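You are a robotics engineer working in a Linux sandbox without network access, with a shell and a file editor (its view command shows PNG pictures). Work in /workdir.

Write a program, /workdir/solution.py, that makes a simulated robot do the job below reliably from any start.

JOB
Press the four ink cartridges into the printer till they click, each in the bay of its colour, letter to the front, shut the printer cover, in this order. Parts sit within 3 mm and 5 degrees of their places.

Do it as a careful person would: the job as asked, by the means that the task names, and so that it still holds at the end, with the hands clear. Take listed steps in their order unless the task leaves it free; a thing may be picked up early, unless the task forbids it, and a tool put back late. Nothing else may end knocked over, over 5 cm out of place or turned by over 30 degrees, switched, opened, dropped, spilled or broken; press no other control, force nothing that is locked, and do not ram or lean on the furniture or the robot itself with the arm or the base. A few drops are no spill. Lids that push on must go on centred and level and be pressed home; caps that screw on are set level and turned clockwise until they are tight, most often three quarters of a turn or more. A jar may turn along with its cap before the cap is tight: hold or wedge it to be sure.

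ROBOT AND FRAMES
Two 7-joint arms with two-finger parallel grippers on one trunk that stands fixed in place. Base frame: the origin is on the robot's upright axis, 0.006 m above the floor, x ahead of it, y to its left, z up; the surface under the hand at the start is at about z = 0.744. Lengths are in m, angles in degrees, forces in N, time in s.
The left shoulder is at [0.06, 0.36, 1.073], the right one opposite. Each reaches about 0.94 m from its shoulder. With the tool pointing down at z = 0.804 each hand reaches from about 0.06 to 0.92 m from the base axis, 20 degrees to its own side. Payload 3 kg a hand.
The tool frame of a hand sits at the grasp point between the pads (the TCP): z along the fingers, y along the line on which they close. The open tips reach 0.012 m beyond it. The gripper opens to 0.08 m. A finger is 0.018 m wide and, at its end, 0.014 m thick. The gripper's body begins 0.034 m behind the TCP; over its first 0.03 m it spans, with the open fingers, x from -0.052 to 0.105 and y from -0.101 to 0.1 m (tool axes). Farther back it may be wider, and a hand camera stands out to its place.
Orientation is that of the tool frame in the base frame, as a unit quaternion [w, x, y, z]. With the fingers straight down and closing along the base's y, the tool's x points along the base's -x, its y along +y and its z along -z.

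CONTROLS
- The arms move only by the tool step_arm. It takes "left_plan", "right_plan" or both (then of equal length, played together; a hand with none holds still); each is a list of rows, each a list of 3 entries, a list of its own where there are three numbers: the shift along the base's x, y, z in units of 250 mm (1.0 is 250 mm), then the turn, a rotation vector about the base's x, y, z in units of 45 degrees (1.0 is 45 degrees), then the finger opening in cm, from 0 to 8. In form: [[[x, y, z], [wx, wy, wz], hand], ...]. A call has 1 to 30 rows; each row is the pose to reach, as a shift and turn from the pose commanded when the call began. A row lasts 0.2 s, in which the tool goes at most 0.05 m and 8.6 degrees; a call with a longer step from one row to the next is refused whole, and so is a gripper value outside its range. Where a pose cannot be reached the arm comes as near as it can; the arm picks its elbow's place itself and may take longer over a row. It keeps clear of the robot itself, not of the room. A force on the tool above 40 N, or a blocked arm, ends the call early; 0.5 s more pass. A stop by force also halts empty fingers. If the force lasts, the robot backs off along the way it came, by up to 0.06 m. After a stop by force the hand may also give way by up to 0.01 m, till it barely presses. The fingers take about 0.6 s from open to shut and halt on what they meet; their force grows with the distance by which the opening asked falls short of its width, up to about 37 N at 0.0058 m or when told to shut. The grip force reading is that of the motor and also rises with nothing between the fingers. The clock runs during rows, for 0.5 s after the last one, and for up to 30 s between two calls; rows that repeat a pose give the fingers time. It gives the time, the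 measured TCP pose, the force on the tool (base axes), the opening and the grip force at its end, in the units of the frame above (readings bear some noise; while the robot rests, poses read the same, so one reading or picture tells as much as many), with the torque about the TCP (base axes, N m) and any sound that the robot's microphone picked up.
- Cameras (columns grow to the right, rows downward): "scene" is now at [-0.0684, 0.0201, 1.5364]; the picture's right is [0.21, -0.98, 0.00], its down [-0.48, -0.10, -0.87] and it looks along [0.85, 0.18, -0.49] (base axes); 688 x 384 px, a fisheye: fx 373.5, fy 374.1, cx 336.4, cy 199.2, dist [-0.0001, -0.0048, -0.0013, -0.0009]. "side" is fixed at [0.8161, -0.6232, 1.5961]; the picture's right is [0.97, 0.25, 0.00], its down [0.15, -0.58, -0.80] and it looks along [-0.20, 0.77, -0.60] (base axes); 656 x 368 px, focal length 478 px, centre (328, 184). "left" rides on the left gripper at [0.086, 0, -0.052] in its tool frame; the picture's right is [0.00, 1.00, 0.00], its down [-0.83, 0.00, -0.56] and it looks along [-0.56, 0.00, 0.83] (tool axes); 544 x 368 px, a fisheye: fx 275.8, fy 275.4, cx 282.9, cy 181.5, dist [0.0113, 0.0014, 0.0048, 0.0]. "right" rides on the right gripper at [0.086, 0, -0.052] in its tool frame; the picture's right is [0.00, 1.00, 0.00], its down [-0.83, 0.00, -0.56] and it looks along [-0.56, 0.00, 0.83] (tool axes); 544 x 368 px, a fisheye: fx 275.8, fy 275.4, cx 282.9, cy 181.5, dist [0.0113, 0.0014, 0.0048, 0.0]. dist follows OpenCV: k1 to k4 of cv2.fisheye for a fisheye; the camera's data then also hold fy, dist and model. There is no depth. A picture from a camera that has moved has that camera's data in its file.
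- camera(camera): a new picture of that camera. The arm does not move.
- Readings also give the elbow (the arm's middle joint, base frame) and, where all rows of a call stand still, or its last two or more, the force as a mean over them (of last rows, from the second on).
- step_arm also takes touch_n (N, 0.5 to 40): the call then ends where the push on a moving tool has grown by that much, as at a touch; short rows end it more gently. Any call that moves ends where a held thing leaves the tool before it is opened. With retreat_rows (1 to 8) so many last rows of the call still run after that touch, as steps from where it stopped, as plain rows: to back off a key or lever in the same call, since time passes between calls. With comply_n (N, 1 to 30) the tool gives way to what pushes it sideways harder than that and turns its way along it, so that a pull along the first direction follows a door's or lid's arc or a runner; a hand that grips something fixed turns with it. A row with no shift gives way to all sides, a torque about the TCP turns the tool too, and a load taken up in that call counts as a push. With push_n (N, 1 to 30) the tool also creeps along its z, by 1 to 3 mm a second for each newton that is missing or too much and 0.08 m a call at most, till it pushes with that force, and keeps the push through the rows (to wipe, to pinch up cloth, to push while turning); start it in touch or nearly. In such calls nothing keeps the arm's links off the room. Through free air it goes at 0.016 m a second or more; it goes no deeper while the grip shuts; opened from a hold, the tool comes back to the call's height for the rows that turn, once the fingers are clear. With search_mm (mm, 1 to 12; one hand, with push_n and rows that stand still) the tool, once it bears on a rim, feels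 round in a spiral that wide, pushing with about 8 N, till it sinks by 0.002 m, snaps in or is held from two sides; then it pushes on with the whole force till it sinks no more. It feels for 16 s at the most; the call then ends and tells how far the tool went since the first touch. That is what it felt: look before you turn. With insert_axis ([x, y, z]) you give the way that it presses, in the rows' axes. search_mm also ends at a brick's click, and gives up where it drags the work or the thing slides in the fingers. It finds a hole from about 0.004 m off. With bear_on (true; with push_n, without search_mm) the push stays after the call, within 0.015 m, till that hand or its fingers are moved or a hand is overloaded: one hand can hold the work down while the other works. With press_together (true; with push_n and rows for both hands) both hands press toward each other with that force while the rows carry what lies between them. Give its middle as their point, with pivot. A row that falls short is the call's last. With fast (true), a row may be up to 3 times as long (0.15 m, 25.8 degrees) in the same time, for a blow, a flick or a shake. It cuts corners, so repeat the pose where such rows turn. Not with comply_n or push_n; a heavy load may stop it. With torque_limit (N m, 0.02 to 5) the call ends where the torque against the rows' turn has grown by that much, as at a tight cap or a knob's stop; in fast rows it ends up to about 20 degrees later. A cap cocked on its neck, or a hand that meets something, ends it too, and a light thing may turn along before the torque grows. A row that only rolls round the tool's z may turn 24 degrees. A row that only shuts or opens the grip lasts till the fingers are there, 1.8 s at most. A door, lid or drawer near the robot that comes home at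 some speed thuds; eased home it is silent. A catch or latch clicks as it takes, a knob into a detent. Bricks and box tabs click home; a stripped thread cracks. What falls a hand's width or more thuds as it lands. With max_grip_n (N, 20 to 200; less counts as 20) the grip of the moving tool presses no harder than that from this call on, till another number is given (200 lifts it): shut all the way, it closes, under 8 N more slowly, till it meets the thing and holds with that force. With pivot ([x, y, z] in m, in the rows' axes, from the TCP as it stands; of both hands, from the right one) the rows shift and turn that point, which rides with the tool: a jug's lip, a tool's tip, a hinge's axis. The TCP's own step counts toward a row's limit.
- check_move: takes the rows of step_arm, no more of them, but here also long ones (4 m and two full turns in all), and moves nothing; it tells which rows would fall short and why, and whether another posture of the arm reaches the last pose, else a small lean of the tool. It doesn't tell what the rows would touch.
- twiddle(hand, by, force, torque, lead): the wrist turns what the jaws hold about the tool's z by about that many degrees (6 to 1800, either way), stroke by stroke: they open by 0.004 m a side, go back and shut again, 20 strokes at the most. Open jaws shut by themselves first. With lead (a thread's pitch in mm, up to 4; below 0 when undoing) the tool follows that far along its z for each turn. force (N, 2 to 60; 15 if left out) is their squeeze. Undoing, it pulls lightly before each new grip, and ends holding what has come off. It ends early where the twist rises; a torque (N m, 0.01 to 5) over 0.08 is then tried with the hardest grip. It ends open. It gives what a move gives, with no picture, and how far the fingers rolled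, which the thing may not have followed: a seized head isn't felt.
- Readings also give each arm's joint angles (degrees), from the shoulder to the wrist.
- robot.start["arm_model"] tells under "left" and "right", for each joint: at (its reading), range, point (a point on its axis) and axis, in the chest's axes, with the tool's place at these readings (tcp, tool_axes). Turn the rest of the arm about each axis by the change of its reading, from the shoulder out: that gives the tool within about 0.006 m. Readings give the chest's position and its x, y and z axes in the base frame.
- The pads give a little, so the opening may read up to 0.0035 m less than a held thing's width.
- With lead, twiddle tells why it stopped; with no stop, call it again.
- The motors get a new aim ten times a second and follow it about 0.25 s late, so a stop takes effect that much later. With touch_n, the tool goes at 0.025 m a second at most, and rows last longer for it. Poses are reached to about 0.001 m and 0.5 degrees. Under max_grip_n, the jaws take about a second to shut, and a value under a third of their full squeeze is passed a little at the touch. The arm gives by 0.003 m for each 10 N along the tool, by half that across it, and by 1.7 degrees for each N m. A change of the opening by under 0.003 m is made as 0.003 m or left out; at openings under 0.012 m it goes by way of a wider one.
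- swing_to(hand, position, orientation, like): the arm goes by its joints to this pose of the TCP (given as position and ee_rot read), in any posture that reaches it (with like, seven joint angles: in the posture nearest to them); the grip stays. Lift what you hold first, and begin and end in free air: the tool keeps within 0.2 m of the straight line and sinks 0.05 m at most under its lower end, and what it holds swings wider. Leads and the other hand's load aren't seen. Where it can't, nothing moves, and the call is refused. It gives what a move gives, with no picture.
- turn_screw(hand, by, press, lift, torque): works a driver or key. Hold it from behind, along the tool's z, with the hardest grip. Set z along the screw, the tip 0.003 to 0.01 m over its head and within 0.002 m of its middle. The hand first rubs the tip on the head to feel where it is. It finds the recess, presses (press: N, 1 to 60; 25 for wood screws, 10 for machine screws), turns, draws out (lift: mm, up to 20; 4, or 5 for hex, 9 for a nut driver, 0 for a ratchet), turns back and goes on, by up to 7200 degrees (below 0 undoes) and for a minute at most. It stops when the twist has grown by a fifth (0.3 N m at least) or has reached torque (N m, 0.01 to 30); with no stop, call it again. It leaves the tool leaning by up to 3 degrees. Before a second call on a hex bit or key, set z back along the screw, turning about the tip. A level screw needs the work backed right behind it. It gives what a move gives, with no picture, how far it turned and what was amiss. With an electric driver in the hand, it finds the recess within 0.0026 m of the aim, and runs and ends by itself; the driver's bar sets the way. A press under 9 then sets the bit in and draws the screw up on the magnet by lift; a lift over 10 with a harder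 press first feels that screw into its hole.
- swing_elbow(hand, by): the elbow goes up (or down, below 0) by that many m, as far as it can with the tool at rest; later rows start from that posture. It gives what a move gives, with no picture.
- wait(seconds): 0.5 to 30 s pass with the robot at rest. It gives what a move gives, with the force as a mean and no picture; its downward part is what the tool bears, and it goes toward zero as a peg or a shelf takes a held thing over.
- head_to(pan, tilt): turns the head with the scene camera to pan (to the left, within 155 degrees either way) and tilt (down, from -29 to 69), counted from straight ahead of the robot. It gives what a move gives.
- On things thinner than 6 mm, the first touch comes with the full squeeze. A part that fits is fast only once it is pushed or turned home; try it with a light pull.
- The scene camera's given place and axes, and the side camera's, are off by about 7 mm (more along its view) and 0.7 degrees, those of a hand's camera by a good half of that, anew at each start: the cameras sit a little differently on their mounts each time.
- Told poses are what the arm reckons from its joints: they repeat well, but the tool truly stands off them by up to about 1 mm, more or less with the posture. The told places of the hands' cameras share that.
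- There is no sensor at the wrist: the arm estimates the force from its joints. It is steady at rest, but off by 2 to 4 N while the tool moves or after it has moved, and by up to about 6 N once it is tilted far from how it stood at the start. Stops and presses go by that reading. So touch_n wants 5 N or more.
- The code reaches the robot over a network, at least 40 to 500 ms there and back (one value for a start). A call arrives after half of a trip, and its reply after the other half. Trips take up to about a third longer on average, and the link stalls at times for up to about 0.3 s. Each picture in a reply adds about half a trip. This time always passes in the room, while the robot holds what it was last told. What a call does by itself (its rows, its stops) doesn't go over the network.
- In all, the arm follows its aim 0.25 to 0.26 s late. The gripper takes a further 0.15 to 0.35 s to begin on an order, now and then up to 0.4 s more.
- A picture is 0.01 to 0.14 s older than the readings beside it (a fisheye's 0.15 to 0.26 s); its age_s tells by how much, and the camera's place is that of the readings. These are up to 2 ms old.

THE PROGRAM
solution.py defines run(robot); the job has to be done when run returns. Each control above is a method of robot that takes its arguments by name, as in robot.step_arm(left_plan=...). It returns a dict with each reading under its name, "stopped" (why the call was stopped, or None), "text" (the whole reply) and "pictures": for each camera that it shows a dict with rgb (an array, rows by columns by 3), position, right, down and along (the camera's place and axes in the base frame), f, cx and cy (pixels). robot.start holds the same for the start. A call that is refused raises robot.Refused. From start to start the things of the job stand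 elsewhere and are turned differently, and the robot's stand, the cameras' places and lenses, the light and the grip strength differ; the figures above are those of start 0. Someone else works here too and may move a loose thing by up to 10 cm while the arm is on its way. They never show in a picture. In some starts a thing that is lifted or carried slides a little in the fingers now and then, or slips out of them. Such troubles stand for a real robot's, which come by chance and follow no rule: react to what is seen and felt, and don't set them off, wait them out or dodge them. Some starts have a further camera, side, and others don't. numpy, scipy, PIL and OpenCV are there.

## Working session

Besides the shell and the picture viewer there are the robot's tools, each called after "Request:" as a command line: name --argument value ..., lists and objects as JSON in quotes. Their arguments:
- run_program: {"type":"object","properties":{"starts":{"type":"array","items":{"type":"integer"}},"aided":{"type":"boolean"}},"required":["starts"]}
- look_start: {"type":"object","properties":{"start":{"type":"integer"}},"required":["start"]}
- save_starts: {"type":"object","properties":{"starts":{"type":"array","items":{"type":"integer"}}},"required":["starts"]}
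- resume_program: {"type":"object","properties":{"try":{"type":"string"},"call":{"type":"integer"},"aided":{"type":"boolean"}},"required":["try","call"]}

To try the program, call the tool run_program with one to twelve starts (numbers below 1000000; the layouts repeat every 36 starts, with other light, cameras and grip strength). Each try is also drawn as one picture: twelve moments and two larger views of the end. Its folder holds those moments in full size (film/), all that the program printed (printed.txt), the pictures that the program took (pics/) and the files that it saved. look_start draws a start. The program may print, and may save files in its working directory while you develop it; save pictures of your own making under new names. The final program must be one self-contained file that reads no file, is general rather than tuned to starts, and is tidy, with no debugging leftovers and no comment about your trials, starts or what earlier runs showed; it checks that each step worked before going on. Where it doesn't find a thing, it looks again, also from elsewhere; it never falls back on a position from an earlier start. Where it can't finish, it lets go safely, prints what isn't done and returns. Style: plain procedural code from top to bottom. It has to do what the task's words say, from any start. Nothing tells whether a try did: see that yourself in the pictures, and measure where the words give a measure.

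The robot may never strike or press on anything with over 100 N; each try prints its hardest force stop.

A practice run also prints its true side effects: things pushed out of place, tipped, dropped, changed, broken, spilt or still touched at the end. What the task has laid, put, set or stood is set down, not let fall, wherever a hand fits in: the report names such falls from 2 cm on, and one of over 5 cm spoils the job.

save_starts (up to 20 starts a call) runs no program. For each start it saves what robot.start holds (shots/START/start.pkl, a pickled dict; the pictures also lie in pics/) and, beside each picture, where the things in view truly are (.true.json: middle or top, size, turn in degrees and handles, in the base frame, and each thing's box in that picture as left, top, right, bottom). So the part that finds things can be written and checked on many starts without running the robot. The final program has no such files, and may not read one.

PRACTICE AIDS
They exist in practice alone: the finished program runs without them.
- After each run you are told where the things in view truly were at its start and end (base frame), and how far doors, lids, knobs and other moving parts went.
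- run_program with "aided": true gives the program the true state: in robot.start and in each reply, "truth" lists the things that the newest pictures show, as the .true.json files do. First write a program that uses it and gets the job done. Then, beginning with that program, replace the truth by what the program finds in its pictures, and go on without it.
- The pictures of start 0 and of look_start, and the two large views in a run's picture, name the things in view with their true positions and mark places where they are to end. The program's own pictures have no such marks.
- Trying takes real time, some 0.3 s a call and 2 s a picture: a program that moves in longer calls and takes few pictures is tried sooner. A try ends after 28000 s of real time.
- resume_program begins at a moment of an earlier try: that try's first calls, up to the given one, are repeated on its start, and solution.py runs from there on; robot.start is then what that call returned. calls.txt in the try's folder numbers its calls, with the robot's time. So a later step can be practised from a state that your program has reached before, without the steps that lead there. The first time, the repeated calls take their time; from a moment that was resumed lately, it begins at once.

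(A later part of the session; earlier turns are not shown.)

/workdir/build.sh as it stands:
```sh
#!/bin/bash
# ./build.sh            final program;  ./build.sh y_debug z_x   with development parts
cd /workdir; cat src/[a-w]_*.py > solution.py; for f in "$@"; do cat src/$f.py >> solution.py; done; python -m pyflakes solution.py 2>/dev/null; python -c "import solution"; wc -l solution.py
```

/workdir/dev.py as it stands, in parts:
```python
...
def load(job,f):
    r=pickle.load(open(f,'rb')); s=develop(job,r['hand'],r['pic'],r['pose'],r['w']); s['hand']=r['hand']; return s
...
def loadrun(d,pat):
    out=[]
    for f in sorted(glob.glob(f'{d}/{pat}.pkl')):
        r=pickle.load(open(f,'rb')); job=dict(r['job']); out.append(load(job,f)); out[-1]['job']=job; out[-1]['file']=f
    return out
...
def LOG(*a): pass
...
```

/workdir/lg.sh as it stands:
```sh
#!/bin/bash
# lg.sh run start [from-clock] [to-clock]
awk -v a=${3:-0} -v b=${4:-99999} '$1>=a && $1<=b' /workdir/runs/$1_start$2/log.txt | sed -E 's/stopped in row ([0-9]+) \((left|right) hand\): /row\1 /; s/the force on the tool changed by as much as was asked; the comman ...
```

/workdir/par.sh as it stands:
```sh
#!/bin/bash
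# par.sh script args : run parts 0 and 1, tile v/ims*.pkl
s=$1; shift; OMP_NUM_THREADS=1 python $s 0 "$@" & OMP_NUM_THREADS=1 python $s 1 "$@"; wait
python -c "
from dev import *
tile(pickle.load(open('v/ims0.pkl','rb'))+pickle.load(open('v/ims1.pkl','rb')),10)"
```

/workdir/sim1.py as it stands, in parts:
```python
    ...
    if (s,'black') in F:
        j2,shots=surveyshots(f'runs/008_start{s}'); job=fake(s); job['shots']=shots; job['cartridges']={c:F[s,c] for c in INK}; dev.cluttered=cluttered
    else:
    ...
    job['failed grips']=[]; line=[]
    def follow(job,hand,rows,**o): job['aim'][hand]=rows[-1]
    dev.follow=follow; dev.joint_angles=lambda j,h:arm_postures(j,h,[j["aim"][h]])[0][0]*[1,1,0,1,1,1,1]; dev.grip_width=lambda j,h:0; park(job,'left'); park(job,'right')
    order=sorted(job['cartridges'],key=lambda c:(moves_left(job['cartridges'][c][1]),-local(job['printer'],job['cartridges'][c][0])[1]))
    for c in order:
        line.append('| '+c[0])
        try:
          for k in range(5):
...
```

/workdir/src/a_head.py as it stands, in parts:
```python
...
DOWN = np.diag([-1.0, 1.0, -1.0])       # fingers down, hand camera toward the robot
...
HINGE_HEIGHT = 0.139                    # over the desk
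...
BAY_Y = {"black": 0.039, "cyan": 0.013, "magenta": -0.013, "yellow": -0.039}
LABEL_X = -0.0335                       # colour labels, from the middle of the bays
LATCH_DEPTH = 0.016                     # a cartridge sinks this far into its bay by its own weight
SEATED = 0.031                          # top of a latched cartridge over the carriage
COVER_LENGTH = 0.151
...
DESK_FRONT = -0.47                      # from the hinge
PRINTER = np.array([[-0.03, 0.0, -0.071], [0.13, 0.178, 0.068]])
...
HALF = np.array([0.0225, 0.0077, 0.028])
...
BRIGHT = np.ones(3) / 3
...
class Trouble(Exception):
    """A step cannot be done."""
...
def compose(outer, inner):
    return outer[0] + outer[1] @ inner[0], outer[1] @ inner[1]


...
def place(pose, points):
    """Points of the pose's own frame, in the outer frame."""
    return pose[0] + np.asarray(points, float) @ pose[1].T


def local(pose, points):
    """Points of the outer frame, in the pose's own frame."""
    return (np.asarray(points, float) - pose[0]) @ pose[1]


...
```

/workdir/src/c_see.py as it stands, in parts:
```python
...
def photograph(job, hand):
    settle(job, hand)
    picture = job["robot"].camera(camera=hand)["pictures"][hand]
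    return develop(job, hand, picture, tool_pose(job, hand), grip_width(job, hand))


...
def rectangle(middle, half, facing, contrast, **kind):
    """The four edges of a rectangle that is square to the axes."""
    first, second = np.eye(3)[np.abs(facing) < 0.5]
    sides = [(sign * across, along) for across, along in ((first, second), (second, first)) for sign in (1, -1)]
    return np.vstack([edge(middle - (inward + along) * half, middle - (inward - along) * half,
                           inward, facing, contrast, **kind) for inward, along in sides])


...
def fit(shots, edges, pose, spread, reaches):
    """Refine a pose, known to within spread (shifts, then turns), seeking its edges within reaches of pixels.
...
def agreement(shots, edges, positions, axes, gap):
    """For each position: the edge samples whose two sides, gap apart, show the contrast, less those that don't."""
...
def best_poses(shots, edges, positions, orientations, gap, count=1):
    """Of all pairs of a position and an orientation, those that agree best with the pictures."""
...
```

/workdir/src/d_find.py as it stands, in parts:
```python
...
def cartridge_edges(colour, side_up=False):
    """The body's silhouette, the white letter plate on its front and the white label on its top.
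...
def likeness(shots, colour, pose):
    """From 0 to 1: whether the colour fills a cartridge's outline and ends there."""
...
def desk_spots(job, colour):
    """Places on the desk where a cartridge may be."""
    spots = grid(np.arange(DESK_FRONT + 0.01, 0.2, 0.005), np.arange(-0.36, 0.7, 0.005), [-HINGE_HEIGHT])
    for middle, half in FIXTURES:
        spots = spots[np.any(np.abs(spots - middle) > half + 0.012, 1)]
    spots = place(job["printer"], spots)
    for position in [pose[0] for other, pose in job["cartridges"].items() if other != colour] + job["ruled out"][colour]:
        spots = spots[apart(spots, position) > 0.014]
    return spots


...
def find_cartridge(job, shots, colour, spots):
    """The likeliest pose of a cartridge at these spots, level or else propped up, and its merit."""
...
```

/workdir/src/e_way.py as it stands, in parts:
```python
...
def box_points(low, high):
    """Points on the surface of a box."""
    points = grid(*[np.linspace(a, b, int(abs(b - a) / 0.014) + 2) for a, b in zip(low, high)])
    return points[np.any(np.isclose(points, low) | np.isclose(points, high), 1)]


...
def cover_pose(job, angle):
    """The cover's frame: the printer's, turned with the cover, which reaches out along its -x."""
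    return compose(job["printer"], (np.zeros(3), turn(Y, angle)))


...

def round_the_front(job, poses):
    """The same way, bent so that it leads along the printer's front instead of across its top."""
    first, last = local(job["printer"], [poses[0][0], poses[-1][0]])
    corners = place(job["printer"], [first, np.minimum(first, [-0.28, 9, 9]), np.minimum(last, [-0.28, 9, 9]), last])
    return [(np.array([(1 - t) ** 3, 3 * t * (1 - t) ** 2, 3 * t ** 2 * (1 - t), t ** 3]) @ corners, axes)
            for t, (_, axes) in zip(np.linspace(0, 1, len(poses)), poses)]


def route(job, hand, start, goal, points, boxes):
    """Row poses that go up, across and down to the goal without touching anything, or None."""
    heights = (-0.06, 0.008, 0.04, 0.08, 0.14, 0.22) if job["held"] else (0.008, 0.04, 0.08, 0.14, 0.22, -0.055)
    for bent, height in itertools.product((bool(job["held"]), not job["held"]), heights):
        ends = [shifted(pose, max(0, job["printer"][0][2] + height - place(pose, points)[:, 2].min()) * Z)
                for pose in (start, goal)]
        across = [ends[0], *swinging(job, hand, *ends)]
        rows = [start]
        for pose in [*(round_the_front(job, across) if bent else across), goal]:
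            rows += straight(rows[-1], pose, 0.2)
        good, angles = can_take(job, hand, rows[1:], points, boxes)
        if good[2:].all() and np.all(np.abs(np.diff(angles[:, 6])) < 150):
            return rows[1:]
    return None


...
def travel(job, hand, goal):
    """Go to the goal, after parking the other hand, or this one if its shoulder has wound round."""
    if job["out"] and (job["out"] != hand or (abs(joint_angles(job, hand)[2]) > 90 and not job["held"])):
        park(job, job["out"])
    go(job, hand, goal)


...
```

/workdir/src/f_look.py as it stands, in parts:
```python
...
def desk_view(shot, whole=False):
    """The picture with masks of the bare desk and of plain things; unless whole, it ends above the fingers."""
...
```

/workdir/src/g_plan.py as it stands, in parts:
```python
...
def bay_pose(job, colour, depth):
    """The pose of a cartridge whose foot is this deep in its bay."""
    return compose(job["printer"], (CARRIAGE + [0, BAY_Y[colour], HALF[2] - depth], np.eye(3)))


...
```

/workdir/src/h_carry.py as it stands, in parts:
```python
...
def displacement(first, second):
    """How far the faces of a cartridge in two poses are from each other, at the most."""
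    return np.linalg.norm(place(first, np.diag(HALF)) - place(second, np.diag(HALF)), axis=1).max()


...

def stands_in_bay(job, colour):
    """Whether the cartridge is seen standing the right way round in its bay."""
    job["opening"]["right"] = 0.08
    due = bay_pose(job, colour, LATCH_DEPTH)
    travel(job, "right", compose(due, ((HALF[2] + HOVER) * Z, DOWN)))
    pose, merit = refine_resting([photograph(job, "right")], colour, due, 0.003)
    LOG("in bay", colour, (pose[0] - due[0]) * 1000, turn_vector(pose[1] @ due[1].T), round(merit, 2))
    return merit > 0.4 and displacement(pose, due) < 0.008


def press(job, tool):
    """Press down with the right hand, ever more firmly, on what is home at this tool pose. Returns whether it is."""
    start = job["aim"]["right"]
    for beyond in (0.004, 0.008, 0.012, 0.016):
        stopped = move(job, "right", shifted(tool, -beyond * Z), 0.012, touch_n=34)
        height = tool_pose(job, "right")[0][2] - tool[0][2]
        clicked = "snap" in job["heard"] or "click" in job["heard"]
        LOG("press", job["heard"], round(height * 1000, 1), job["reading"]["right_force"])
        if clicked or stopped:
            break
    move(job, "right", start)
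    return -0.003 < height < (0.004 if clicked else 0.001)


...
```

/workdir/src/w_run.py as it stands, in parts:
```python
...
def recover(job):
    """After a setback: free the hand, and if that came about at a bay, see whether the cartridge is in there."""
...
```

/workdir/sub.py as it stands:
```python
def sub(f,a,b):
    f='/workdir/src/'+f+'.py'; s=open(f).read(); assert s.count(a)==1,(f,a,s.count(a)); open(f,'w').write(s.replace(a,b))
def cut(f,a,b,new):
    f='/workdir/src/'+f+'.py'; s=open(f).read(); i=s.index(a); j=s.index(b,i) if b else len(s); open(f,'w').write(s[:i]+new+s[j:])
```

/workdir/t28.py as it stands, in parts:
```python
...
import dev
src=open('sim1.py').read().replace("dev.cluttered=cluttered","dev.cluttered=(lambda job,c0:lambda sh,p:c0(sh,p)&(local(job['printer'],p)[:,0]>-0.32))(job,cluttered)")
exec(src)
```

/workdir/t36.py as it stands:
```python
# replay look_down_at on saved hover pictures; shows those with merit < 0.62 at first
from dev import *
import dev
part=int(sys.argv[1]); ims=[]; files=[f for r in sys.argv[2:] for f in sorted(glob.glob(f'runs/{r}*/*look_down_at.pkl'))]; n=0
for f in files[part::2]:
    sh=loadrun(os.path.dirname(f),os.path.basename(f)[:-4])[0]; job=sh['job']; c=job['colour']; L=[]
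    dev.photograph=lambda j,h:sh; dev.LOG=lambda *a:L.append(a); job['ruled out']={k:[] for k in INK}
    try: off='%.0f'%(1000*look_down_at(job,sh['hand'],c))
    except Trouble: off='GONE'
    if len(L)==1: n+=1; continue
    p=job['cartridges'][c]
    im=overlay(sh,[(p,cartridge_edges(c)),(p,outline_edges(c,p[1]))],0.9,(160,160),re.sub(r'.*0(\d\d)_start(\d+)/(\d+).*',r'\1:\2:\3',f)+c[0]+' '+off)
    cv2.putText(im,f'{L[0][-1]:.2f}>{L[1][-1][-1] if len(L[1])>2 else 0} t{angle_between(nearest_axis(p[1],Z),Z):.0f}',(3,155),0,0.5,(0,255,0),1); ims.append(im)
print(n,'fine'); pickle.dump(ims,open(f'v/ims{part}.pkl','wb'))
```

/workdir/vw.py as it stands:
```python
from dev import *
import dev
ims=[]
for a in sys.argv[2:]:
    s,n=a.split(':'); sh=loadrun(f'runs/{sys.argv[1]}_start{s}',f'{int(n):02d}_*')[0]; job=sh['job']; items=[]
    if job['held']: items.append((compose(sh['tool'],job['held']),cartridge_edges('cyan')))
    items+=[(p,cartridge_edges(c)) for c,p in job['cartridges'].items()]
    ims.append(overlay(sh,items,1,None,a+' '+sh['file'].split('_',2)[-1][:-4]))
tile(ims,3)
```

View /workdir/v/b.png

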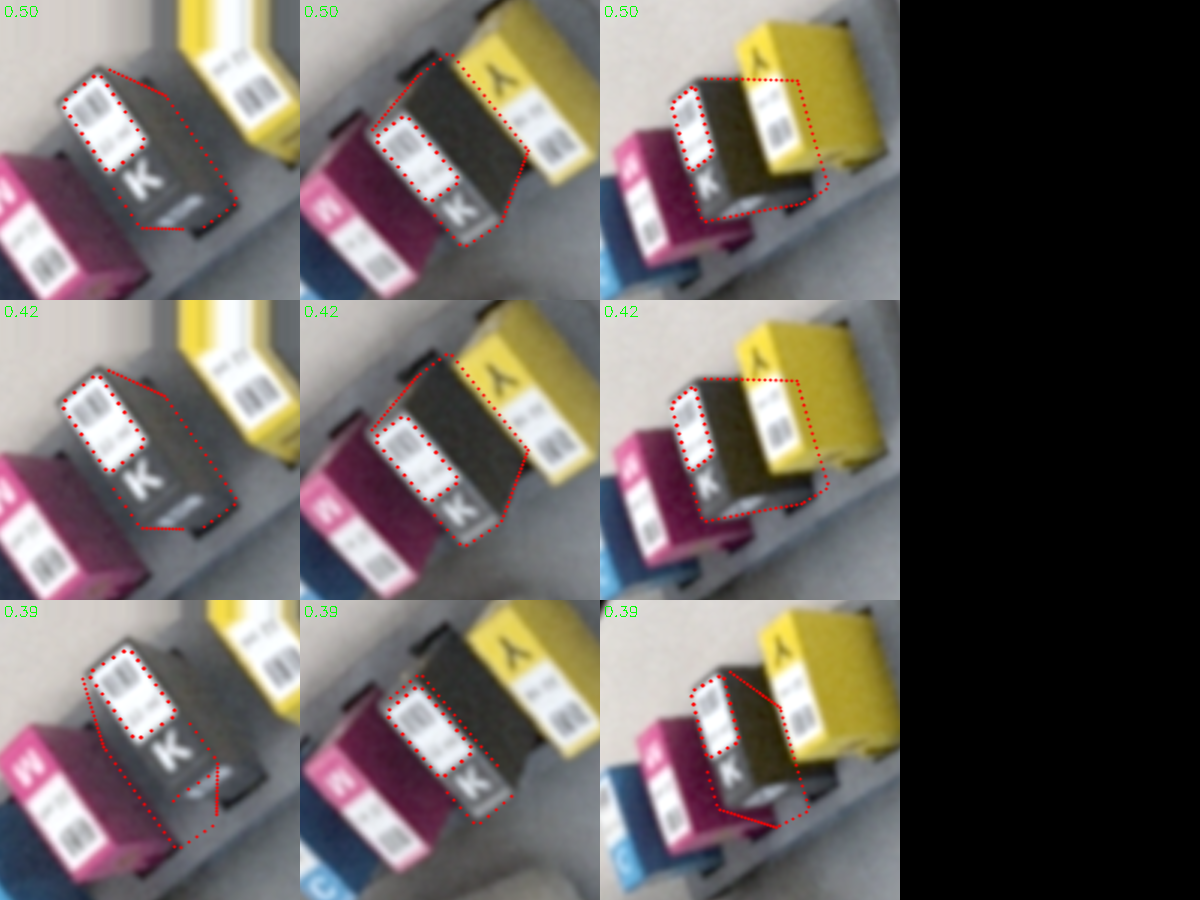

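```bash
cd /workdir && export OMP_NUM_THREADS=1; ./lg.sh 019 173 50 110; python - <<'E'
from sub import *
sub('d_find','np.arange(DESK_FRONT + 0.01, 0.2, 0.005)','np.arange(DESK_FRONT + 0.01, 0.125, 0.005)')
E
cat > t43.py <<'E'
# replay first surveys of runs, compare with first trusted hover result
from dev import *
import dev
for d in sorted(x for r in sys.argv[2:] for x in glob.glob(f'runs/{r}*'))[int(sys.argv[1])::2]:
    job=loadrun(d,'07_*')[0]['job']; old=job['cartridges']; job['cartridges']={}
    shots=[desk_view(load(job,f)) for f in sorted(glob.glob(d+'/0[3-6]_survey.pkl'))]; line=[]
    for c in reversed(BAY_Y):
        p,m=find_cartridge(job,shots,c,desk_spots(job,c))
        if m>0.5: job['cartridges'][c]=p
        line.append(f"{c[0]} {m:.2f}"+(f" d{1000*displacement(p,old[c]):.0f}" if c in old else ' ?'))
    print(d[5:],*line,sep=' | ',flush=True)
E
python t43.py 0 018 019 & python t43.py 1 018 019; wait; ./par.sh t36.py 016 018 019
```

```text
110 #15 found cyan ([-222, 110, -106], [0.04, 0.38, 0.92], 0.44)
110 #15 found black ([159, 156, -105], [0.77, -0.5, 0.41], 0.57)
110 #15 grip yellow right 0 True [-239.9 226.6 -107.7] up [ 0. -0. 1.] closing [-0. 1. 0.] tool up [-0. -0. -1.]
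018_start114 | y 0.97 d0 | m 0.82 d0 | c 0.68 d0 | b 0.76 d0
018_start119 | y 0.83 d0 | m 0.78 d0 | c 0.81 d0 | b 0.58 d0
018_start120 | y 0.90 d0 | m 0.85 d0 | c 0.84 d0 | b 0.61 d0
018_start123 | y 0.86 d0 | m 0.82 d0 | c 0.81 d0 | b 0.61 d0
018_start140 | y 0.86 d0 | m 0.79 d0 | c 0.71 d0 | b 0.56 d2
018_start142 | y 0.71 d0 | m 0.59 d0 | c 0.69 d0 | b 0.64 d0
019_start161 | y 0.82 d0 | m 0.76 d0 | c 0.78 d0 | b 0.60 d0
019_start163 | y 0.96 d0 | m 0.78 d0 | c 0.78 d0 | b 0.59 d0
019_start164 | y 0.86 d0 | m 0.85 d0 | c 0.76 d0 | b 0.59 d0
019_start168 | y 0.71 d0 | m 0.79 d0 | c 0.84 d0 | b 0.70 d0
019_start170 | y 0.91 d0 | m 0.79 d0 | c 0.66 d0 | b 0.64 d0
019_start167 | y 0.87 d0 | m 0.85 d0 | c 0.78 d0 | b 0.62 d0
019_start169 | y 0.78 d0 | m 0.84 d0 | c 0.75 d0 | b 0.64 d0
019_start173 | y 0.78 d0 | m 0.68 d0 | c 0.41 ? | b 0.50 ?
019_start172 | y 0.86 d0 | m 0.80 d0 | c 0.66 d0 | b 0.61 d0
019_start175 | y 0.79 d0 | m 0.77 d0 | c 0.76 d0 | b 0.54 d0
019_start174 | y 0.91 d0 | m 0.86 d0 | c 0.81 d0 | b 0.58 d0
019_start177 | y 0.84 d0 | m 0.78 d0 | c 0.79 d0 | b 0.56 d0
98 fine
99 fine
```

View /workdir/v/a.png

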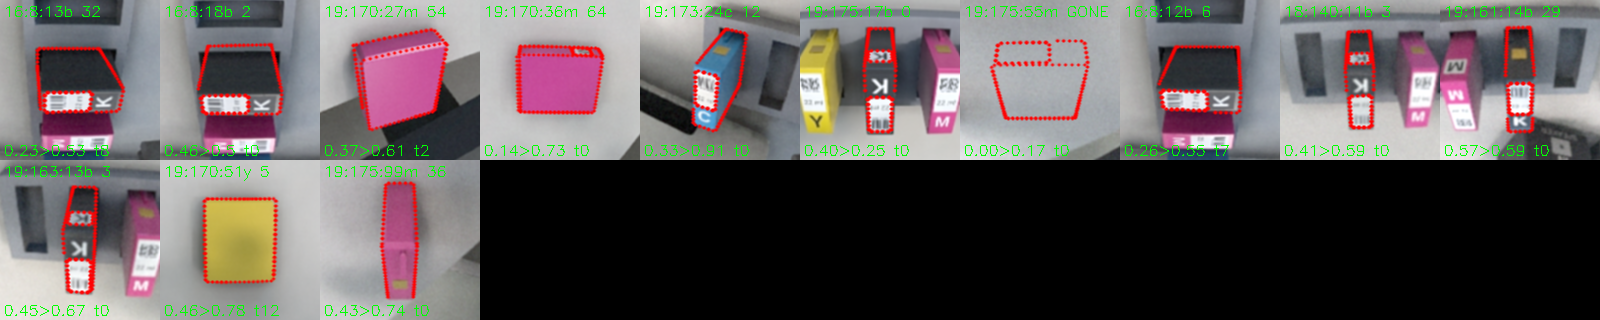

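```bash
cd /workdir && ./lg.sh 019 170 190 470 | grep -v "off bay\|press\|shut" | grep "magenta\| set "; echo; ./lg.sh 019 175 1140 1260 | grep -v "off bay\|press\|shut"
```

```text
191 #16 TROUBLE the magenta cartridge slipped out of the fingers
209 #20 found magenta ([-464, 188, -124], [0.37, -0.92, 0.11], 0.7)
250 #22 set 0.002 3.5 [0.7, 1.6, 8.9]
307 #26 grip magenta right 90.0 False [-463.6 188.3 -124.2] up [ 0.4 -0.9 0.1] closing [ 1. -0. -0.] tool up [-0.3 0.4 -0.9]
317 #27 hover magenta [ 3.6 -2.6 0. ] [ 54.8 157.4 -65. ] 0.37
317 #27 found magenta ([-461, 186, -130], [-0.02, -1.0, -0.03], 0.61)
317 #27 grip magenta right 0 False [-461. 185.7 -129.6] up [-0. -1. -0.] closing [-1. -0. -0.] tool up [ 0. 0. -1.]
327 #28 hover magenta [-0.2 -0.8 0. ] [ 0. -0. -1.1] 0.78
342 #29 held magenta [-1. 1.2 1.2] [-179.9 -0.4 -2.5] 0.89
346 #30 held magenta [-0.1 0. 0.1] [ 0.1 -0.1 0.2] 0.85
351 #30 set 0.002 2.9 [-1.0, 0.8, 6.5]
355 #30 grip magenta right 90.0 False [-360. 200. -131.3] up [0. 1. 0.] closing [-1. -0. 0.] tool up [-0.4 -0. -0.9]
365 #31 hover magenta [-0.2 -1.6 0. ] [-164.7 -72.7 0. ] 0.64
365 #31 grip magenta right 90.0 False [-359.8 198.4 -131.3] up [ 0. -1. 0.] closing [1. 0. 0.] tool up [-0.4 0. -0.9]
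370 #32 hover magenta [ 0.4 -0. 0. ] [-0. 0. 0.] 0.59
387 #33 held magenta [-0.3 -0.2 5. ] [ 0.1 8.5 -0.1] 0.95
393 #34 held magenta [ 3. -0. 3.6] [ 0.3 9.9 -0.1] 0.9
397 #35 held magenta [-0.5 -0. -0.7] [ 0.1 -1.8 -0. ] 0.84
400 #35 set 0.002 -0.3 [1.5, 1.4, -3.3]
404 #35 set 0.006 3.2 [1.6, 0.1, 4.9]
407 #35 grip magenta right 0 True [-360. 200. -111.] up [0. 0. 1.] closing [0. 1. 0.] tool up [-0. 0. -1.]
414 #36 hover magenta [ 1.9 -3.5 0. ] [-176.4 -35.8 -0. ] 0.14
414 #36 found magenta ([-374, 195, -131], [0.0, -1.0, 0.0], 0.73)
414 #36 grip magenta right 90.0 False [-373.8 195.4 -131.2] up [ 0. -1. 0.] closing [1. 0. 0.] tool up [-0.4 0. -0.9]
421 #37 hover magenta [-0.4 -0.3 0. ] [-0. 0. 0.] 0.63
437 #38 held magenta [12.6 -0.2 18.3] [-0.7 37.4 0.4] 0.92
445 #39 held magenta [-0.2 0. 0.2] [-0.1 -0. 0.3] 0.89
448 #39 set 0.002 0.8 [1.2, 1.4, 0.3]
453 #39 set 0.006 4.8 [-0.2, 0.4, -1.0]
457 #39 grip magenta right 0 True [-360. 200. -111.] up [-0. 0. 1.] closing [0. 1. 0.] tool up [ 0. 0. -1.]
463 #40 hover magenta [-0.2 0.4 0. ] [-0. 0. -0.3] 0.96

1146 #94 ! row6 the held thing left the tool None
1147 #94 TROUBLE the magenta cartridge slipped out of the fingers
1154 #94 POSTURE right [ 46. 8. -63. 100. 8. 76. -108.]
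1174 #98 found magenta ([-407, 267, -111], [0.0, 0.0, -1.0], 0.75)
1174 #98 grip magenta left 90.0 False [-406.9 267.4 -111. ] up [ 0. 0. -1.] closing [ 0. -1. 0.] tool up [-0.4 -0. -0.9]
1188 #99 hover magenta [ 1.5 -2.5 0. ] [ -0. 0. -179.3] 0.43
1188 #99 found magenta ([-406, 268, -116], [1.0, 0.0, -0.0], 0.74)
1188 #99 grip magenta right -90.0 False [-405.9 268. -116.1] up [ 1. 0. -0.] closing [-0. -1. -0.] tool up [ 0.7 -0. -0.7]
1204 #100 hover magenta [ 0.2 -0.5 0. ] [ 0. 0. -0.1] 0.95
1225 #101 held magenta [ 1.3 0.1 -3.1] [-0.1 -1.2 0.1] 0.83
1228 #101 set 0.002 2.5 [-0.6, -2.5, 5.9]
1232 #101 grip magenta right 0 True [-320. 240. -111.] up [0. 0. 1.] closing [ 0. 1. -0.] tool up [-0. 0. -1.]
1242 #102 hover magenta [-2.6 -0.3 0. ] [ 0. 0. -0.4] 0.92
1259 #103 held magenta [0.1 0.1 0.4] [-0.5 0.4 0. ] 0.87
```

```bash
cd /workdir && export OMP_NUM_THREADS=1; python - <<'E'
from sub import *
cut('e_way','def round_the_front(','def route(','''def round_the_front(job, poses):
    """The same way, bent so that it leads along the printer's front, and climbs there, instead of across its top."""
    first, last = local(job["printer"], [poses[0][0], poses[-1][0]])
    crest = last[2] + 0.7 * max(0, last[2] - first[2])
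    corners = place(job["printer"], [first, [-0.28, first[1], first[2]], [-0.28, last[1], crest], last])
    return [(np.array([(1 - t) ** 3, 3 * t * (1 - t) ** 2, 3 * t ** 2 * (1 - t), t ** 3]) @ corners, axes)
            for t, (_, axes) in zip(np.linspace(0, 1, len(poses)), poses)]


''')
E
cat > t44.py <<'E'
from dev import *
import dev
src=open('sim1.py').read().replace("dev.cluttered=cluttered","dev.cluttered=(lambda job,c0:lambda sh,p:c0(sh,p)&(local(job['printer'],p)[:,0]>-0.32))(job,cluttered)")
src=src.replace("def follow(job,hand,rows,**o): job['aim'][hand]=rows[-1]","""def follow(job,hand,rows,**o):
        job['aim'][hand]=rows[-1]
        if job['held']:
            P=np.array([local(job['printer'],place(compose(r,job['held']),box_points(-HALF,HALF))) for r in rows]); low=P[:,:,2].min(1)+HINGE_HEIGHT
            gap=np.linalg.norm(np.maximum(np.abs(P-PRINTER[0])-PRINTER[1],0),axis=2).min()
            line.append(f'[{len(rows)}r {1000*low[len(rows)//4]:.0f} {1000*low[len(rows)//2]:.0f} {1000*low.max():.0f} g{1000*gap:.0f}]')""")
exec(src)
E
(python t44.py 4 21 22 > /tmp/a.txt 2>&1 &  python t44.py 7 16 10 > /tmp/b.txt 2>&1; wait); cat /tmp/a.txt /tmp/b.txt | cut -c1-330
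```

```text
4 | y Ry-12 [29r 96 131 158 g11] | b Ry+0 [30r 96 136 158 g11] | m Ry+0 [24r 99 137 158 g11] | c Lx+0d [24r 79 79 79 g58] Ry+0 [18r 117 148 158 g11] 3
21 | y Ry+0 [25r 111 140 158 g11] | b Ry+0 [33r 97 133 158 g11] | c Lx+0d [24r 79 79 79 g58] Ry+0 [17r 111 151 158 g11] | m Ly-48d [35r 78 79 79 g32] Ry+0 [20r 118 148 158 g11] 8
22 | y Ly+0d [20r 79 79 79 g94] Ry-0 [15r 103 153 158 g11] | b Lx-0d [29r 79 79 79 g102] Ry-0 [14r 103 153 158 g11] | m Ry-12 [19r 110 144 158 g11] | c Ry+12 [30r 93 132 156 g11] 4
7 | b Ry+0 [30r 96 136 158 g11] | m Lx-0d [11r 79 79 79 g75] Ry+0 [17r 107 142 158 g11] | c Lx-18d(0.2) [25r 77 78 79 g35] Ry-0 [16r 107 151 158 g11] | y Lz-12d(0.4) [31r 144 143 147 g50] Lx+48rd [17r 70 75 81 g111] Ry+0 [17r 104 145 158 g11] 5
16 | y Ry+0 [25r 109 141 158 g11] | m Ry-0 [21r 111 142 158 g11] | c Ry+12 [27r 93 131 157 g11] | b Rz+12d(0.2) [35r 142 142 147 g75] Rx+48rd [17r 70 75 81 g119] Ry+0 [19r 111 148 158 g11] 6
10 | y Lx+6d [19r 79 79 79 g77] Ry-0 [15r 99 148 158 g11] | b Lx+6d [31r 78 78 79 g75] Ry+0 [14r 103 153 158 g11] | m Lx-0d [16r 79 79 79 g49] Ry-0 [15r 99 148 158 g11] | c Lx+24(0.1) [34r 144 147 147 g27] Ry+0 [15r 103 153 158 g11] 5
```

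```bash
cd /workdir && python - <<'E'
from sub import *
sub('e_way','''    crest = last[2] + 0.7 * max(0, last[2] - first[2])
    corners = place(job["printer"], [first, [-0.28, first[1], first[2]], [-0.28, last[1], crest], last])''','''    front, crest = min(-0.28, max(first[0], last[0])), last[2] + 0.7 * max(0, last[2] - first[2])
    corners = place(job["printer"], [first, [front, first[1], first[2]], [front, last[1], crest], last])''')
E
cat > src/z_bay.py <<'E'


# practice fixture: a software setback just before each first latch, to exercise recover()
_latch, _tried = latch, []
def latch(job, colour):
    if colour not in _tried:
        _tried.append(colour); raise Trouble("fixture slipped")
    _latch(job, colour)
E
./build.sh y_debug z_bay
```

```text
1372 solution.py
```

Request:
run_program --starts '[161,173]'

```text
start 161: the program ran to its end; ended at 2585 s after 1117 calls; force stops 0; side effects: none; picture: runs/020_start161/film.png
truly, at the start (base frame, m): ink cartridge middle [0.698, 0.174, 0.778], turned 117.0 degrees; ink cartridge middle [0.731, 0.11, 0.778], turned 117.0 degrees; ink cartridge middle [0.717, 0.143, 0.778], turned -63.0 degrees; ink cartridge middle [0.684, 0.208, 0.778], turned -63.0 degrees; printer cover middle [0.81, -0.153, 0.958], turned to 109.5 degrees (shut 0.0, open 125.0)
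truly, at the end (base frame, m): ink cartridge middle [0.715, -0.168, 0.849], turned -89.0 degrees; ink cartridge middle [0.715, -0.194, 0.862], turned -89.0 degrees; ink cartridge middle [0.716, -0.22, 0.85], turned -89.0 degrees; ink cartridge middle [0.717, -0.246, 0.845], turned -89.0 degrees; printer cover middle [0.815, -0.153, 0.956], turned to 113.6 degrees (shut 0.0, open 125.0); yellow plug middle [0.583, 0.374, 0.751], turned -179.0 degrees; blue plug middle [0.66, 0.361, 0.751], turned -179.0 degrees
truly, parts that move: printer cover turns from 0 (shut) to 125 (open) degrees: 109.5 at the start, 109.5 to 113.6 on the way, 113.6 at the end; end desk cable flap turns from 0 (shut) to 95 (open) degrees: 7.7 at the start, 7.7 to 7.7 on the way, 7.7 at the end
Not done: the black cartridge is not in its bay.
Not done: the cyan cartridge is not in its bay.
Not done: the magenta cartridge is not in its bay.
Not done: the cover is not shut, as the black cartridge was not found.

start 173: the program ran to its end; ended at 1338 s after 579 calls; force stops 0; side effects: none; picture: runs/020_start173/film.png
truly, at the start (base frame, m): ink cartridge middle [0.468, 0.067, 0.779], turned 98.0 degrees; ink cartridge middle [0.478, -0.004, 0.779], turned 98.0 degrees; ink cartridge middle [0.476, 0.032, 0.779], turned -82.0 degrees; ink cartridge middle [0.466, 0.104, 0.779], turned -82.0 degrees; printer cover middle [0.735, -0.13, 0.954], turned to 120.0 degrees (shut 0.0, open 125.0)
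truly, at the end (base frame, m): ink cartridge middle [0.626, -0.14, 0.853], turned -91.0 degrees; ink cartridge middle [0.625, -0.166, 0.847], turned -91.0 degrees; ink cartridge middle [0.625, -0.192, 0.847], turned -91.0 degrees; ink cartridge middle [0.624, -0.218, 0.847], turned -91.0 degrees; printer cover middle [0.736, -0.13, 0.953], turned to 120.9 degrees (shut 0.0, open 125.0); blue plug middle [0.592, 0.39, 0.752], turned 179.0 degrees; yellow plug middle [0.517, 0.406, 0.752], turned 179.0 degrees
truly, parts that move: printer cover turns from 0 (shut) to 125 (open) degrees: 120 at the start, 120 to 120.9 on the way, 120.9 at the end; end desk cable flap turns from 0 (shut) to 95 (open) degrees: 9.8 at the start, 9.8 to 9.8 on the way, 9.8 at the end
Not done: the black cartridge is not in its bay.
Not done: the cover is not shut, as the black cartridge was not found.
```

```bash
cd /workdir && for s in 161 173; do ./lg.sh 020 $s | grep "in bay\|TROUBLE\| found " | sed 's/TROUBLE the //; s/ cartridge//' | cut -c1-100 | head -42; echo; done; python vw.py 020 $(for s in 161 173; do ls runs/020_start$s/*stands_in_bay.pkl | head -4 | sed -E 's/.*start([0-9]+)\/([0-9]+)_.*/\1:\2/'; done)
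```

```text
32 #6 found yellow ([-96, 364, -106], [-0.0, 0.0, 1.0], 0.85)
32 #6 found magenta ([-64, 299, -107], [-0.0, 0.0, 1.0], 0.77)
32 #6 found cyan ([-47, 267, -108], [0.0, 0.0, 1.0], 0.77)
32 #6 found black ([-79, 332, -107], [0.0, 0.0, 1.0], 0.6)
128 #12 TROUBLE fixture slipped
132 #13 in bay yellow [5.1 0.6 1. ] [-0. -0. -2.9] 0.41
160 #17 found magenta ([-64, 299, -107], [-0.0, 0.0, 1.0], 0.82)
160 #17 found cyan ([-47, 267, -108], [0.0, 0.0, 1.0], 0.78)
160 #17 found black ([-79, 332, -107], [-0.0, 0.0, 1.0], 0.62)
214 #21 TROUBLE fixture slipped
219 #22 in bay black [ 3.9 -0. 1.7] [-0. 0. 1.5] 0.39
241 #26 found magenta ([-64, 300, -107], [-0.0, 0.0, 1.0], 0.85)
241 #26 found cyan ([-47, 267, -107], [0.0, 0.0, 1.0], 0.78)
241 #26 found black ([-82, 300, -102], [0.41, 0.0, 0.91], 0.28)
319 #35 found black ([-43, 205, -131], [0.0, 1.0, -0.0], 0.2)
388 #39 TROUBLE fixture slipped
393 #40 in bay magenta [9.9 0.2 0.2] [ 0. 0. -176.2] 0.29
413 #44 found magenta ([-86, 621, -87], [-0.21, -0.31, 0.93], 0.16)
413 #44 found cyan ([-47, 268, -108], [-0.0, 0.0, 1.0], 0.82)
413 #44 found black ([-70, 304, -97], [0.01, 0.29, 0.96], 0.38)
491 #53 found magenta ([-82, 682, -97], [0.04, -0.32, 0.95], 0.34)
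491 #53 found black ([-65, 300, -111], [0.0, -0.0, -1.0], 0.2)
526 #54 found magenta ([-109, 663, -86], [0.38, 0.66, -0.65], 0.05)
526 #54 magenta is no longer where it was seen
543 #58 found magenta ([-100, 654, -90], [-0.29, -0.45, 0.85], 0.17)
543 #58 found cyan ([-47, 268, -108], [-0.0, 0.0, 1.0], 0.84)
543 #58 found black ([-65, 300, -111], [0.0, -0.0, -1.0], 0.26)
618 #67 found magenta ([-83, 692, -96], [0.31, -0.31, 0.9], 0.15)
618 #67 found black ([-65, 301, -111], [0.0, -0.0, -1.0], 0.19)
1169 #109 cyan could not be brought into a good grip
1191 #113 found magenta ([-88, 627, -82], [-0.5, 0.27, 0.82], 0.17)
1191 #113 found cyan ([-339, 161, -111], [0.0, -0.0, 1.0], 0.88)
1191 #113 found black ([-71, 304, -96], [-0.01, 0.29, 0.96], 0.33)
1268 #122 found magenta ([-97, 684, -96], [-0.41, -0.42, 0.81], 0.21)
1268 #122 found black ([-14, 691, -112], [-0.2, 0.29, 0.94], 0.2)
1445 #139 TROUBLE fixture slipped
1449 #140 in bay cyan [15.3 0.6 0.2] [ -0. -0. -175.7] 0.24
1468 #144 found magenta ([-85, 630, -90], [-0.56, 0.27, 0.79], 0.22)
1468 #144 found cyan ([-130, 631, -108], [-0.07, 0.19, 0.98], 0.23)
1468 #144 found black ([-84, 298, -97], [0.05, -0.3, 0.95], 0.26)
1544 #153 found magenta ([-88, 708, -88], [0.2, -0.3, 0.93], 0.35)
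1544 #153 found cyan ([-132, 540, -108], [-0.18, 0.43, 0.88], 0.19)

32 #6 found yellow ([-239, 227, -109], [0.0, -0.0, 1.0], 0.77)
32 #6 found magenta ([-228, 155, -109], [0.0, -0.0, 1.0], 0.66)
32 #6 found cyan ([-222, 118, -109], [0.02, 0.11, 0.99], 0.46)
32 #6 found black ([-232, 191, -108], [-0.04, 0.05, 1.0], 0.49)
110 #15 found cyan ([-221, 110, -106], [0.04, 0.38, 0.92], 0.43)
110 #15 found black ([-233, 192, -108], [-0.0, 0.0, 1.0], 0.47)
160 #16 yellow slipped out of the fingers
180 #20 found yellow ([-240, 228, -107], [0.0, -0.0, 1.0], 0.74)
180 #20 found magenta ([-228, 156, -108], [0.0, -0.0, 1.0], 0.65)
180 #20 found cyan ([-224, 117, -108], [0.07, 0.12, 0.99], 0.42)
180 #20 found black ([-233, 192, -107], [-0.0, 0.0, 1.0], 0.52)
258 #29 found cyan ([-222, 111, -105], [0.06, 0.36, 0.93], 0.43)
308 #34 TROUBLE fixture slipped
312 #35 in bay yellow [ 2.1 -0.4 1.8] [-0. -0. -0.1] 0.81
339 #39 found magenta ([-228, 156, -108], [0.0, -0.0, 1.0], 0.63)
339 #39 found cyan ([-224, 117, -108], [0.07, 0.12, 0.99], 0.43)
339 #39 found black ([-233, 192, -107], [-0.0, 0.0, 1.0], 0.51)
414 #48 found cyan ([-222, 110, -105], [0.05, 0.39, 0.92], 0.42)
491 #54 TROUBLE fixture slipped
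495 #55 in bay black [5.8 0.4 0.5] [ -0. 0. -12.7] 0.21
514 #59 found magenta ([-228, 156, -107], [0.0, -0.0, 1.0], 0.74)
514 #59 found cyan ([-224, 117, -108], [0.07, 0.12, 0.99], 0.42)
514 #59 found black ([-185, 142, -122], [0.65, -0.76, 0.09], 0.32)
591 #68 found cyan ([-223, 111, -106], [0.06, 0.35, 0.93], 0.41)
591 #68 found black ([-184, 140, -111], [-0.0, 0.0, -1.0], 0.26)
658 #72 TROUBLE fixture slipped
662 #73 in bay magenta [ 2.6 -0.2 2. ] [-0. -0. -0.] 0.73
689 #77 found cyan ([-223, 120, -109], [0.0, -0.0, 1.0], 0.63)
689 #77 found black ([-225, 192, -98], [-0.26, 0.05, 0.97], 0.29)
757 #86 found black ([-223, 121, -108], [-0.0, 0.0, 1.0], 0.2)
877 #92 TROUBLE fixture slipped
881 #93 in bay cyan [ 3. -1. 1.7] [-0. -0. 0.] 0.57
907 #97 found black ([-224, 193, -97], [-0.24, 0.05, 0.97], 0.3)
972 #106 found black ([-177, 125, -111], [0.0, 0.0, -1.0], 0.29)
972 #106 black was not found
1016 #110 found black ([-175, 120, -111], [0.0, 0.0, -1.0], 0.31)
1084 #119 found black ([-75, 200, -120], [0.71, 0.71, 0.02], 0.26)
1084 #119 black was not found
1127 #123 found black ([-176, 117, -111], [0.0, 0.0, -1.0], 0.3)
1194 #132 found black ([-23, 661, -108], [0.0, -0.0, 1.0], 0.15)
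1194 #132 black was not found
1238 #136 found black ([-225, 193, -98], [-0.26, 0.06, 0.96], 0.29)
```

View /workdir/v/a.png

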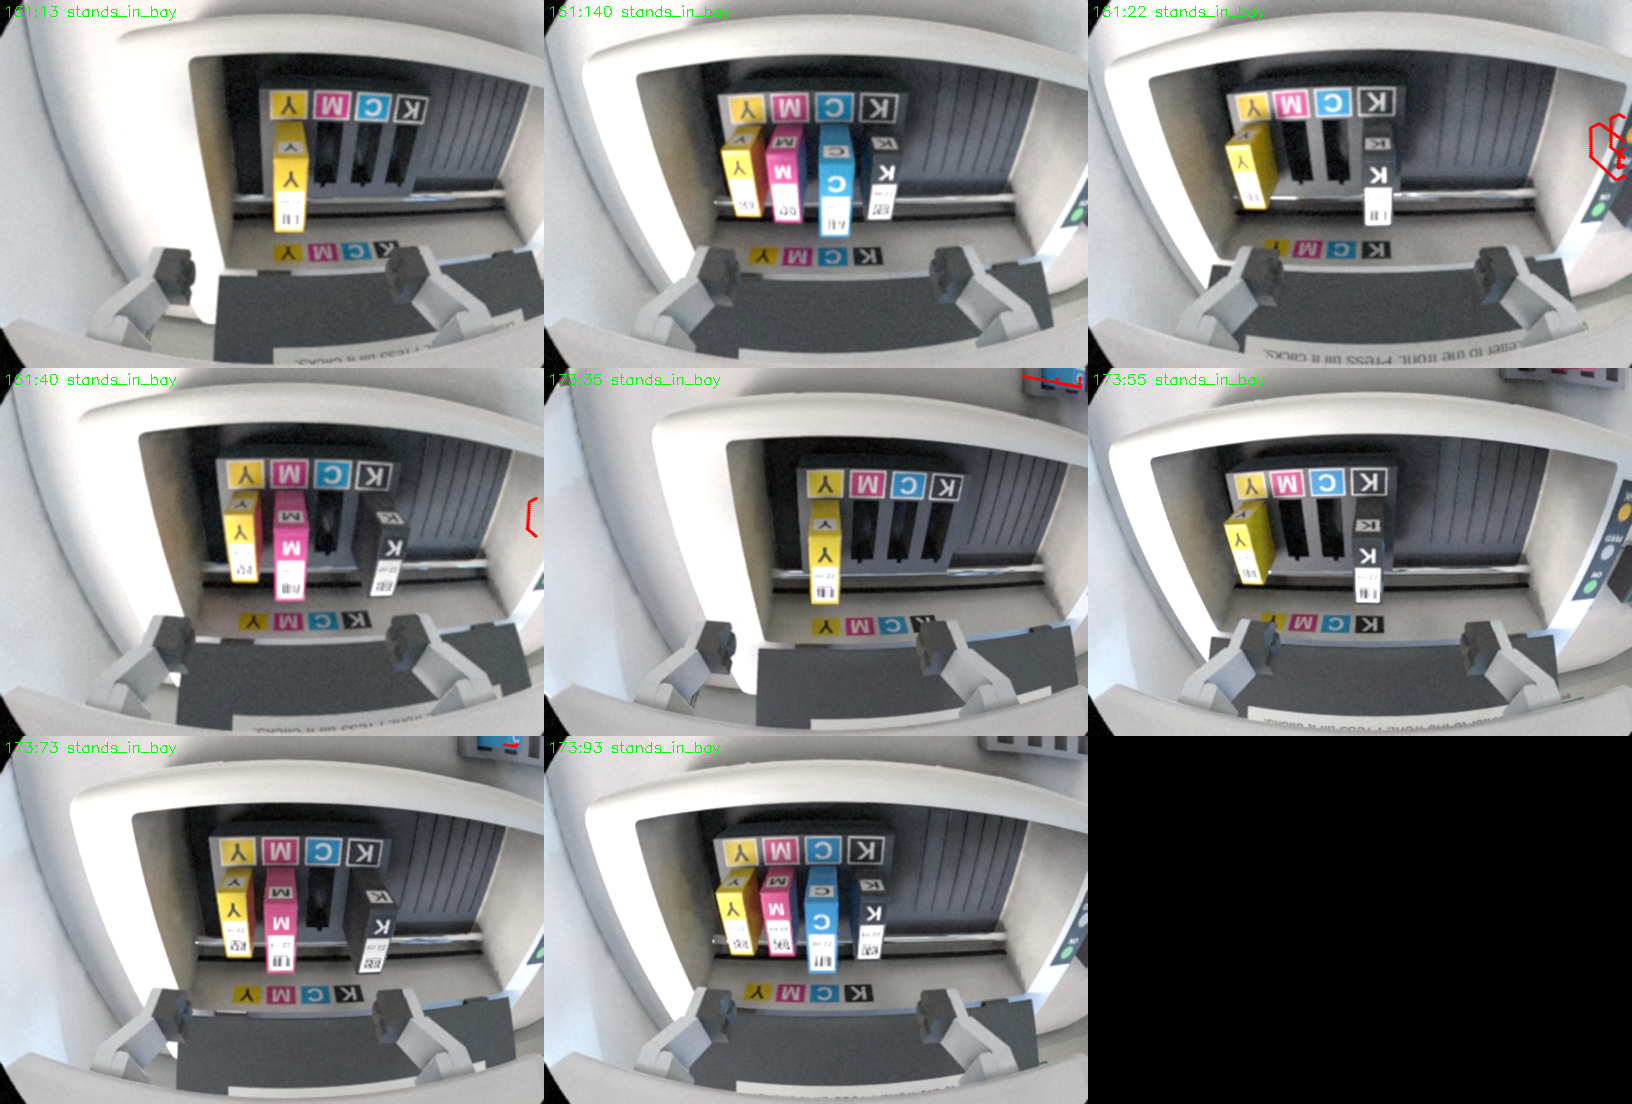

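```bash
cd /workdir && python - <<'E'
from sub import *
sub('a_head','''LATCH_DEPTH = 0.016                     # a cartridge sinks this far into its bay by its own weight
''','')
cut('h_carry','def stands_in_bay(','def press(','''def stands_in_bay(job, colour):
    """Whether the cartridge's letter plate and label show it standing in its bay, at any depth."""
    job["opening"]["right"] = 0.08
    travel(job, "right", compose(bay_pose(job, colour, -0.044), (HALF[2] * Z, DOWN)))
    shot, edges = photograph(job, "right"), cartridge_edges(colour)
    papers = edges[edges[:, 12] == 0]
    middles = np.array([bay_pose(job, colour, depth)[0] for depth in np.arange(0.002, 0.026, 0.001)])
    guess, = best_poses([shot], papers, middles, [job["printer"][1]], 0.003)
    pose, support = fit([shot], papers, guess, [0.001] * 3 + [2] * 3, (4, 3, 2))
    LOG("in bay", colour, local(bay_pose(job, colour, 0), pose[0]) * 1000, round(support, 2), likeness([shot], colour, pose))
    return support > 0.7
''')
sub('h_carry','''    return support > 0.7
def press''','''    return support > 0.7


def press''')
E
cat > t45.py <<'E'
from dev import *
import dev
dev.travel=lambda *a:0
for f in sorted(glob.glob('runs/0*/*stands_in_bay.pkl')):
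    sh=loadrun(os.path.dirname(f),os.path.basename(f)[:-4])[0]; job=sh['job']; dev.photograph=lambda j,h:sh; L=[]; dev.LOG=lambda *a:L.append(f'{a[1][0]}{"*" if a[1]==job["colour"] else ""} z{a[2][2]:.0f} {a[3]} {a[4]:.2f}')
    for c in BAY_Y: stands_in_bay(job,c)
    print(f[5:-18],*L,sep=' | ')
notice = rectangle([-0.084, 0, -0.002], [0.036, 0.102, 0], -Z, BRIGHT); angles=np.arange(100,126,.25)
for d in ('runs/020_start161','runs/019_start161'):
  out=[]
  for f in sorted(glob.glob(d+'/*.pkl'),key=lambda f:int(os.path.basename(f).split('_')[0])):
    sh=loadrun(d,os.path.basename(f)[:-4])[0]; job=sh['job']
    if not job['printer'] or sh['hand']=='left': continue
    sc=np.array([agreement([sh], notice, job["printer"][0][None], cover_pose(job, a)[1], 0.002)[0] for a in angles])
    if sc.max()>20: w=np.maximum(sc-sc.max()*.7,0); out.append(f"{os.path.basename(f).split('_')[0]}:{w@angles/w.sum():.1f}")
  print(*out)
E
python t45.py
```

```text
019_start173/31 | b* z-20 0.13 0.87 | c z-24 0.99 0.92 | m z-25 1.0 0.70 | y z-24 0.91 0.66
020_start161/13 | b z-22 0.22 0.65 | c z-22 0.2 0.16 | m z-22 0.19 0.21 | y* z-8 0.99 0.99
020_start161/140 | b z-19 1.0 0.72 | c* z-8 1.0 0.98 | m z-19 1.0 0.90 | y z-24 0.96 0.77
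020_start161/22 | b* z-9 0.95 0.76 | c z-21 0.17 0.20 | m z-21 0.2 0.18 | y z-25 0.95 0.78
020_start161/40 | b z-8 0.97 0.81 | c z-21 0.17 0.24 | m* z-8 1.0 1.00 | y z-23 0.9 0.89
020_start173/35 | b z-9 0.23 0.73 | c z-24 0.17 0.18 | m z-22 0.17 0.22 | y* z-11 0.99 0.96
020_start173/55 | b* z-8 0.99 0.76 | c z-22 0.21 0.24 | m z-24 0.22 0.16 | y z-25 0.99 0.79
020_start173/73 | b z-7 1.0 0.85 | c z-23 0.15 0.20 | m* z-11 0.99 0.99 | y z-24 0.95 0.95
020_start173/93 | b z-18 1.0 0.61 | c* z-10 1.0 1.00 | m z-24 1.0 0.64 | y z-24 0.87 0.81
01:122.9 10:114.4 13:112.8 19:100.4 22:114.0 40:113.2 71:113.1 91:113.6 101:113.6 124:113.5 134:114.7 140:113.7 159:112.0 240:112.3
01:122.0 10:114.1 15:110.6 26:112.9 36:113.5 39:110.0
```

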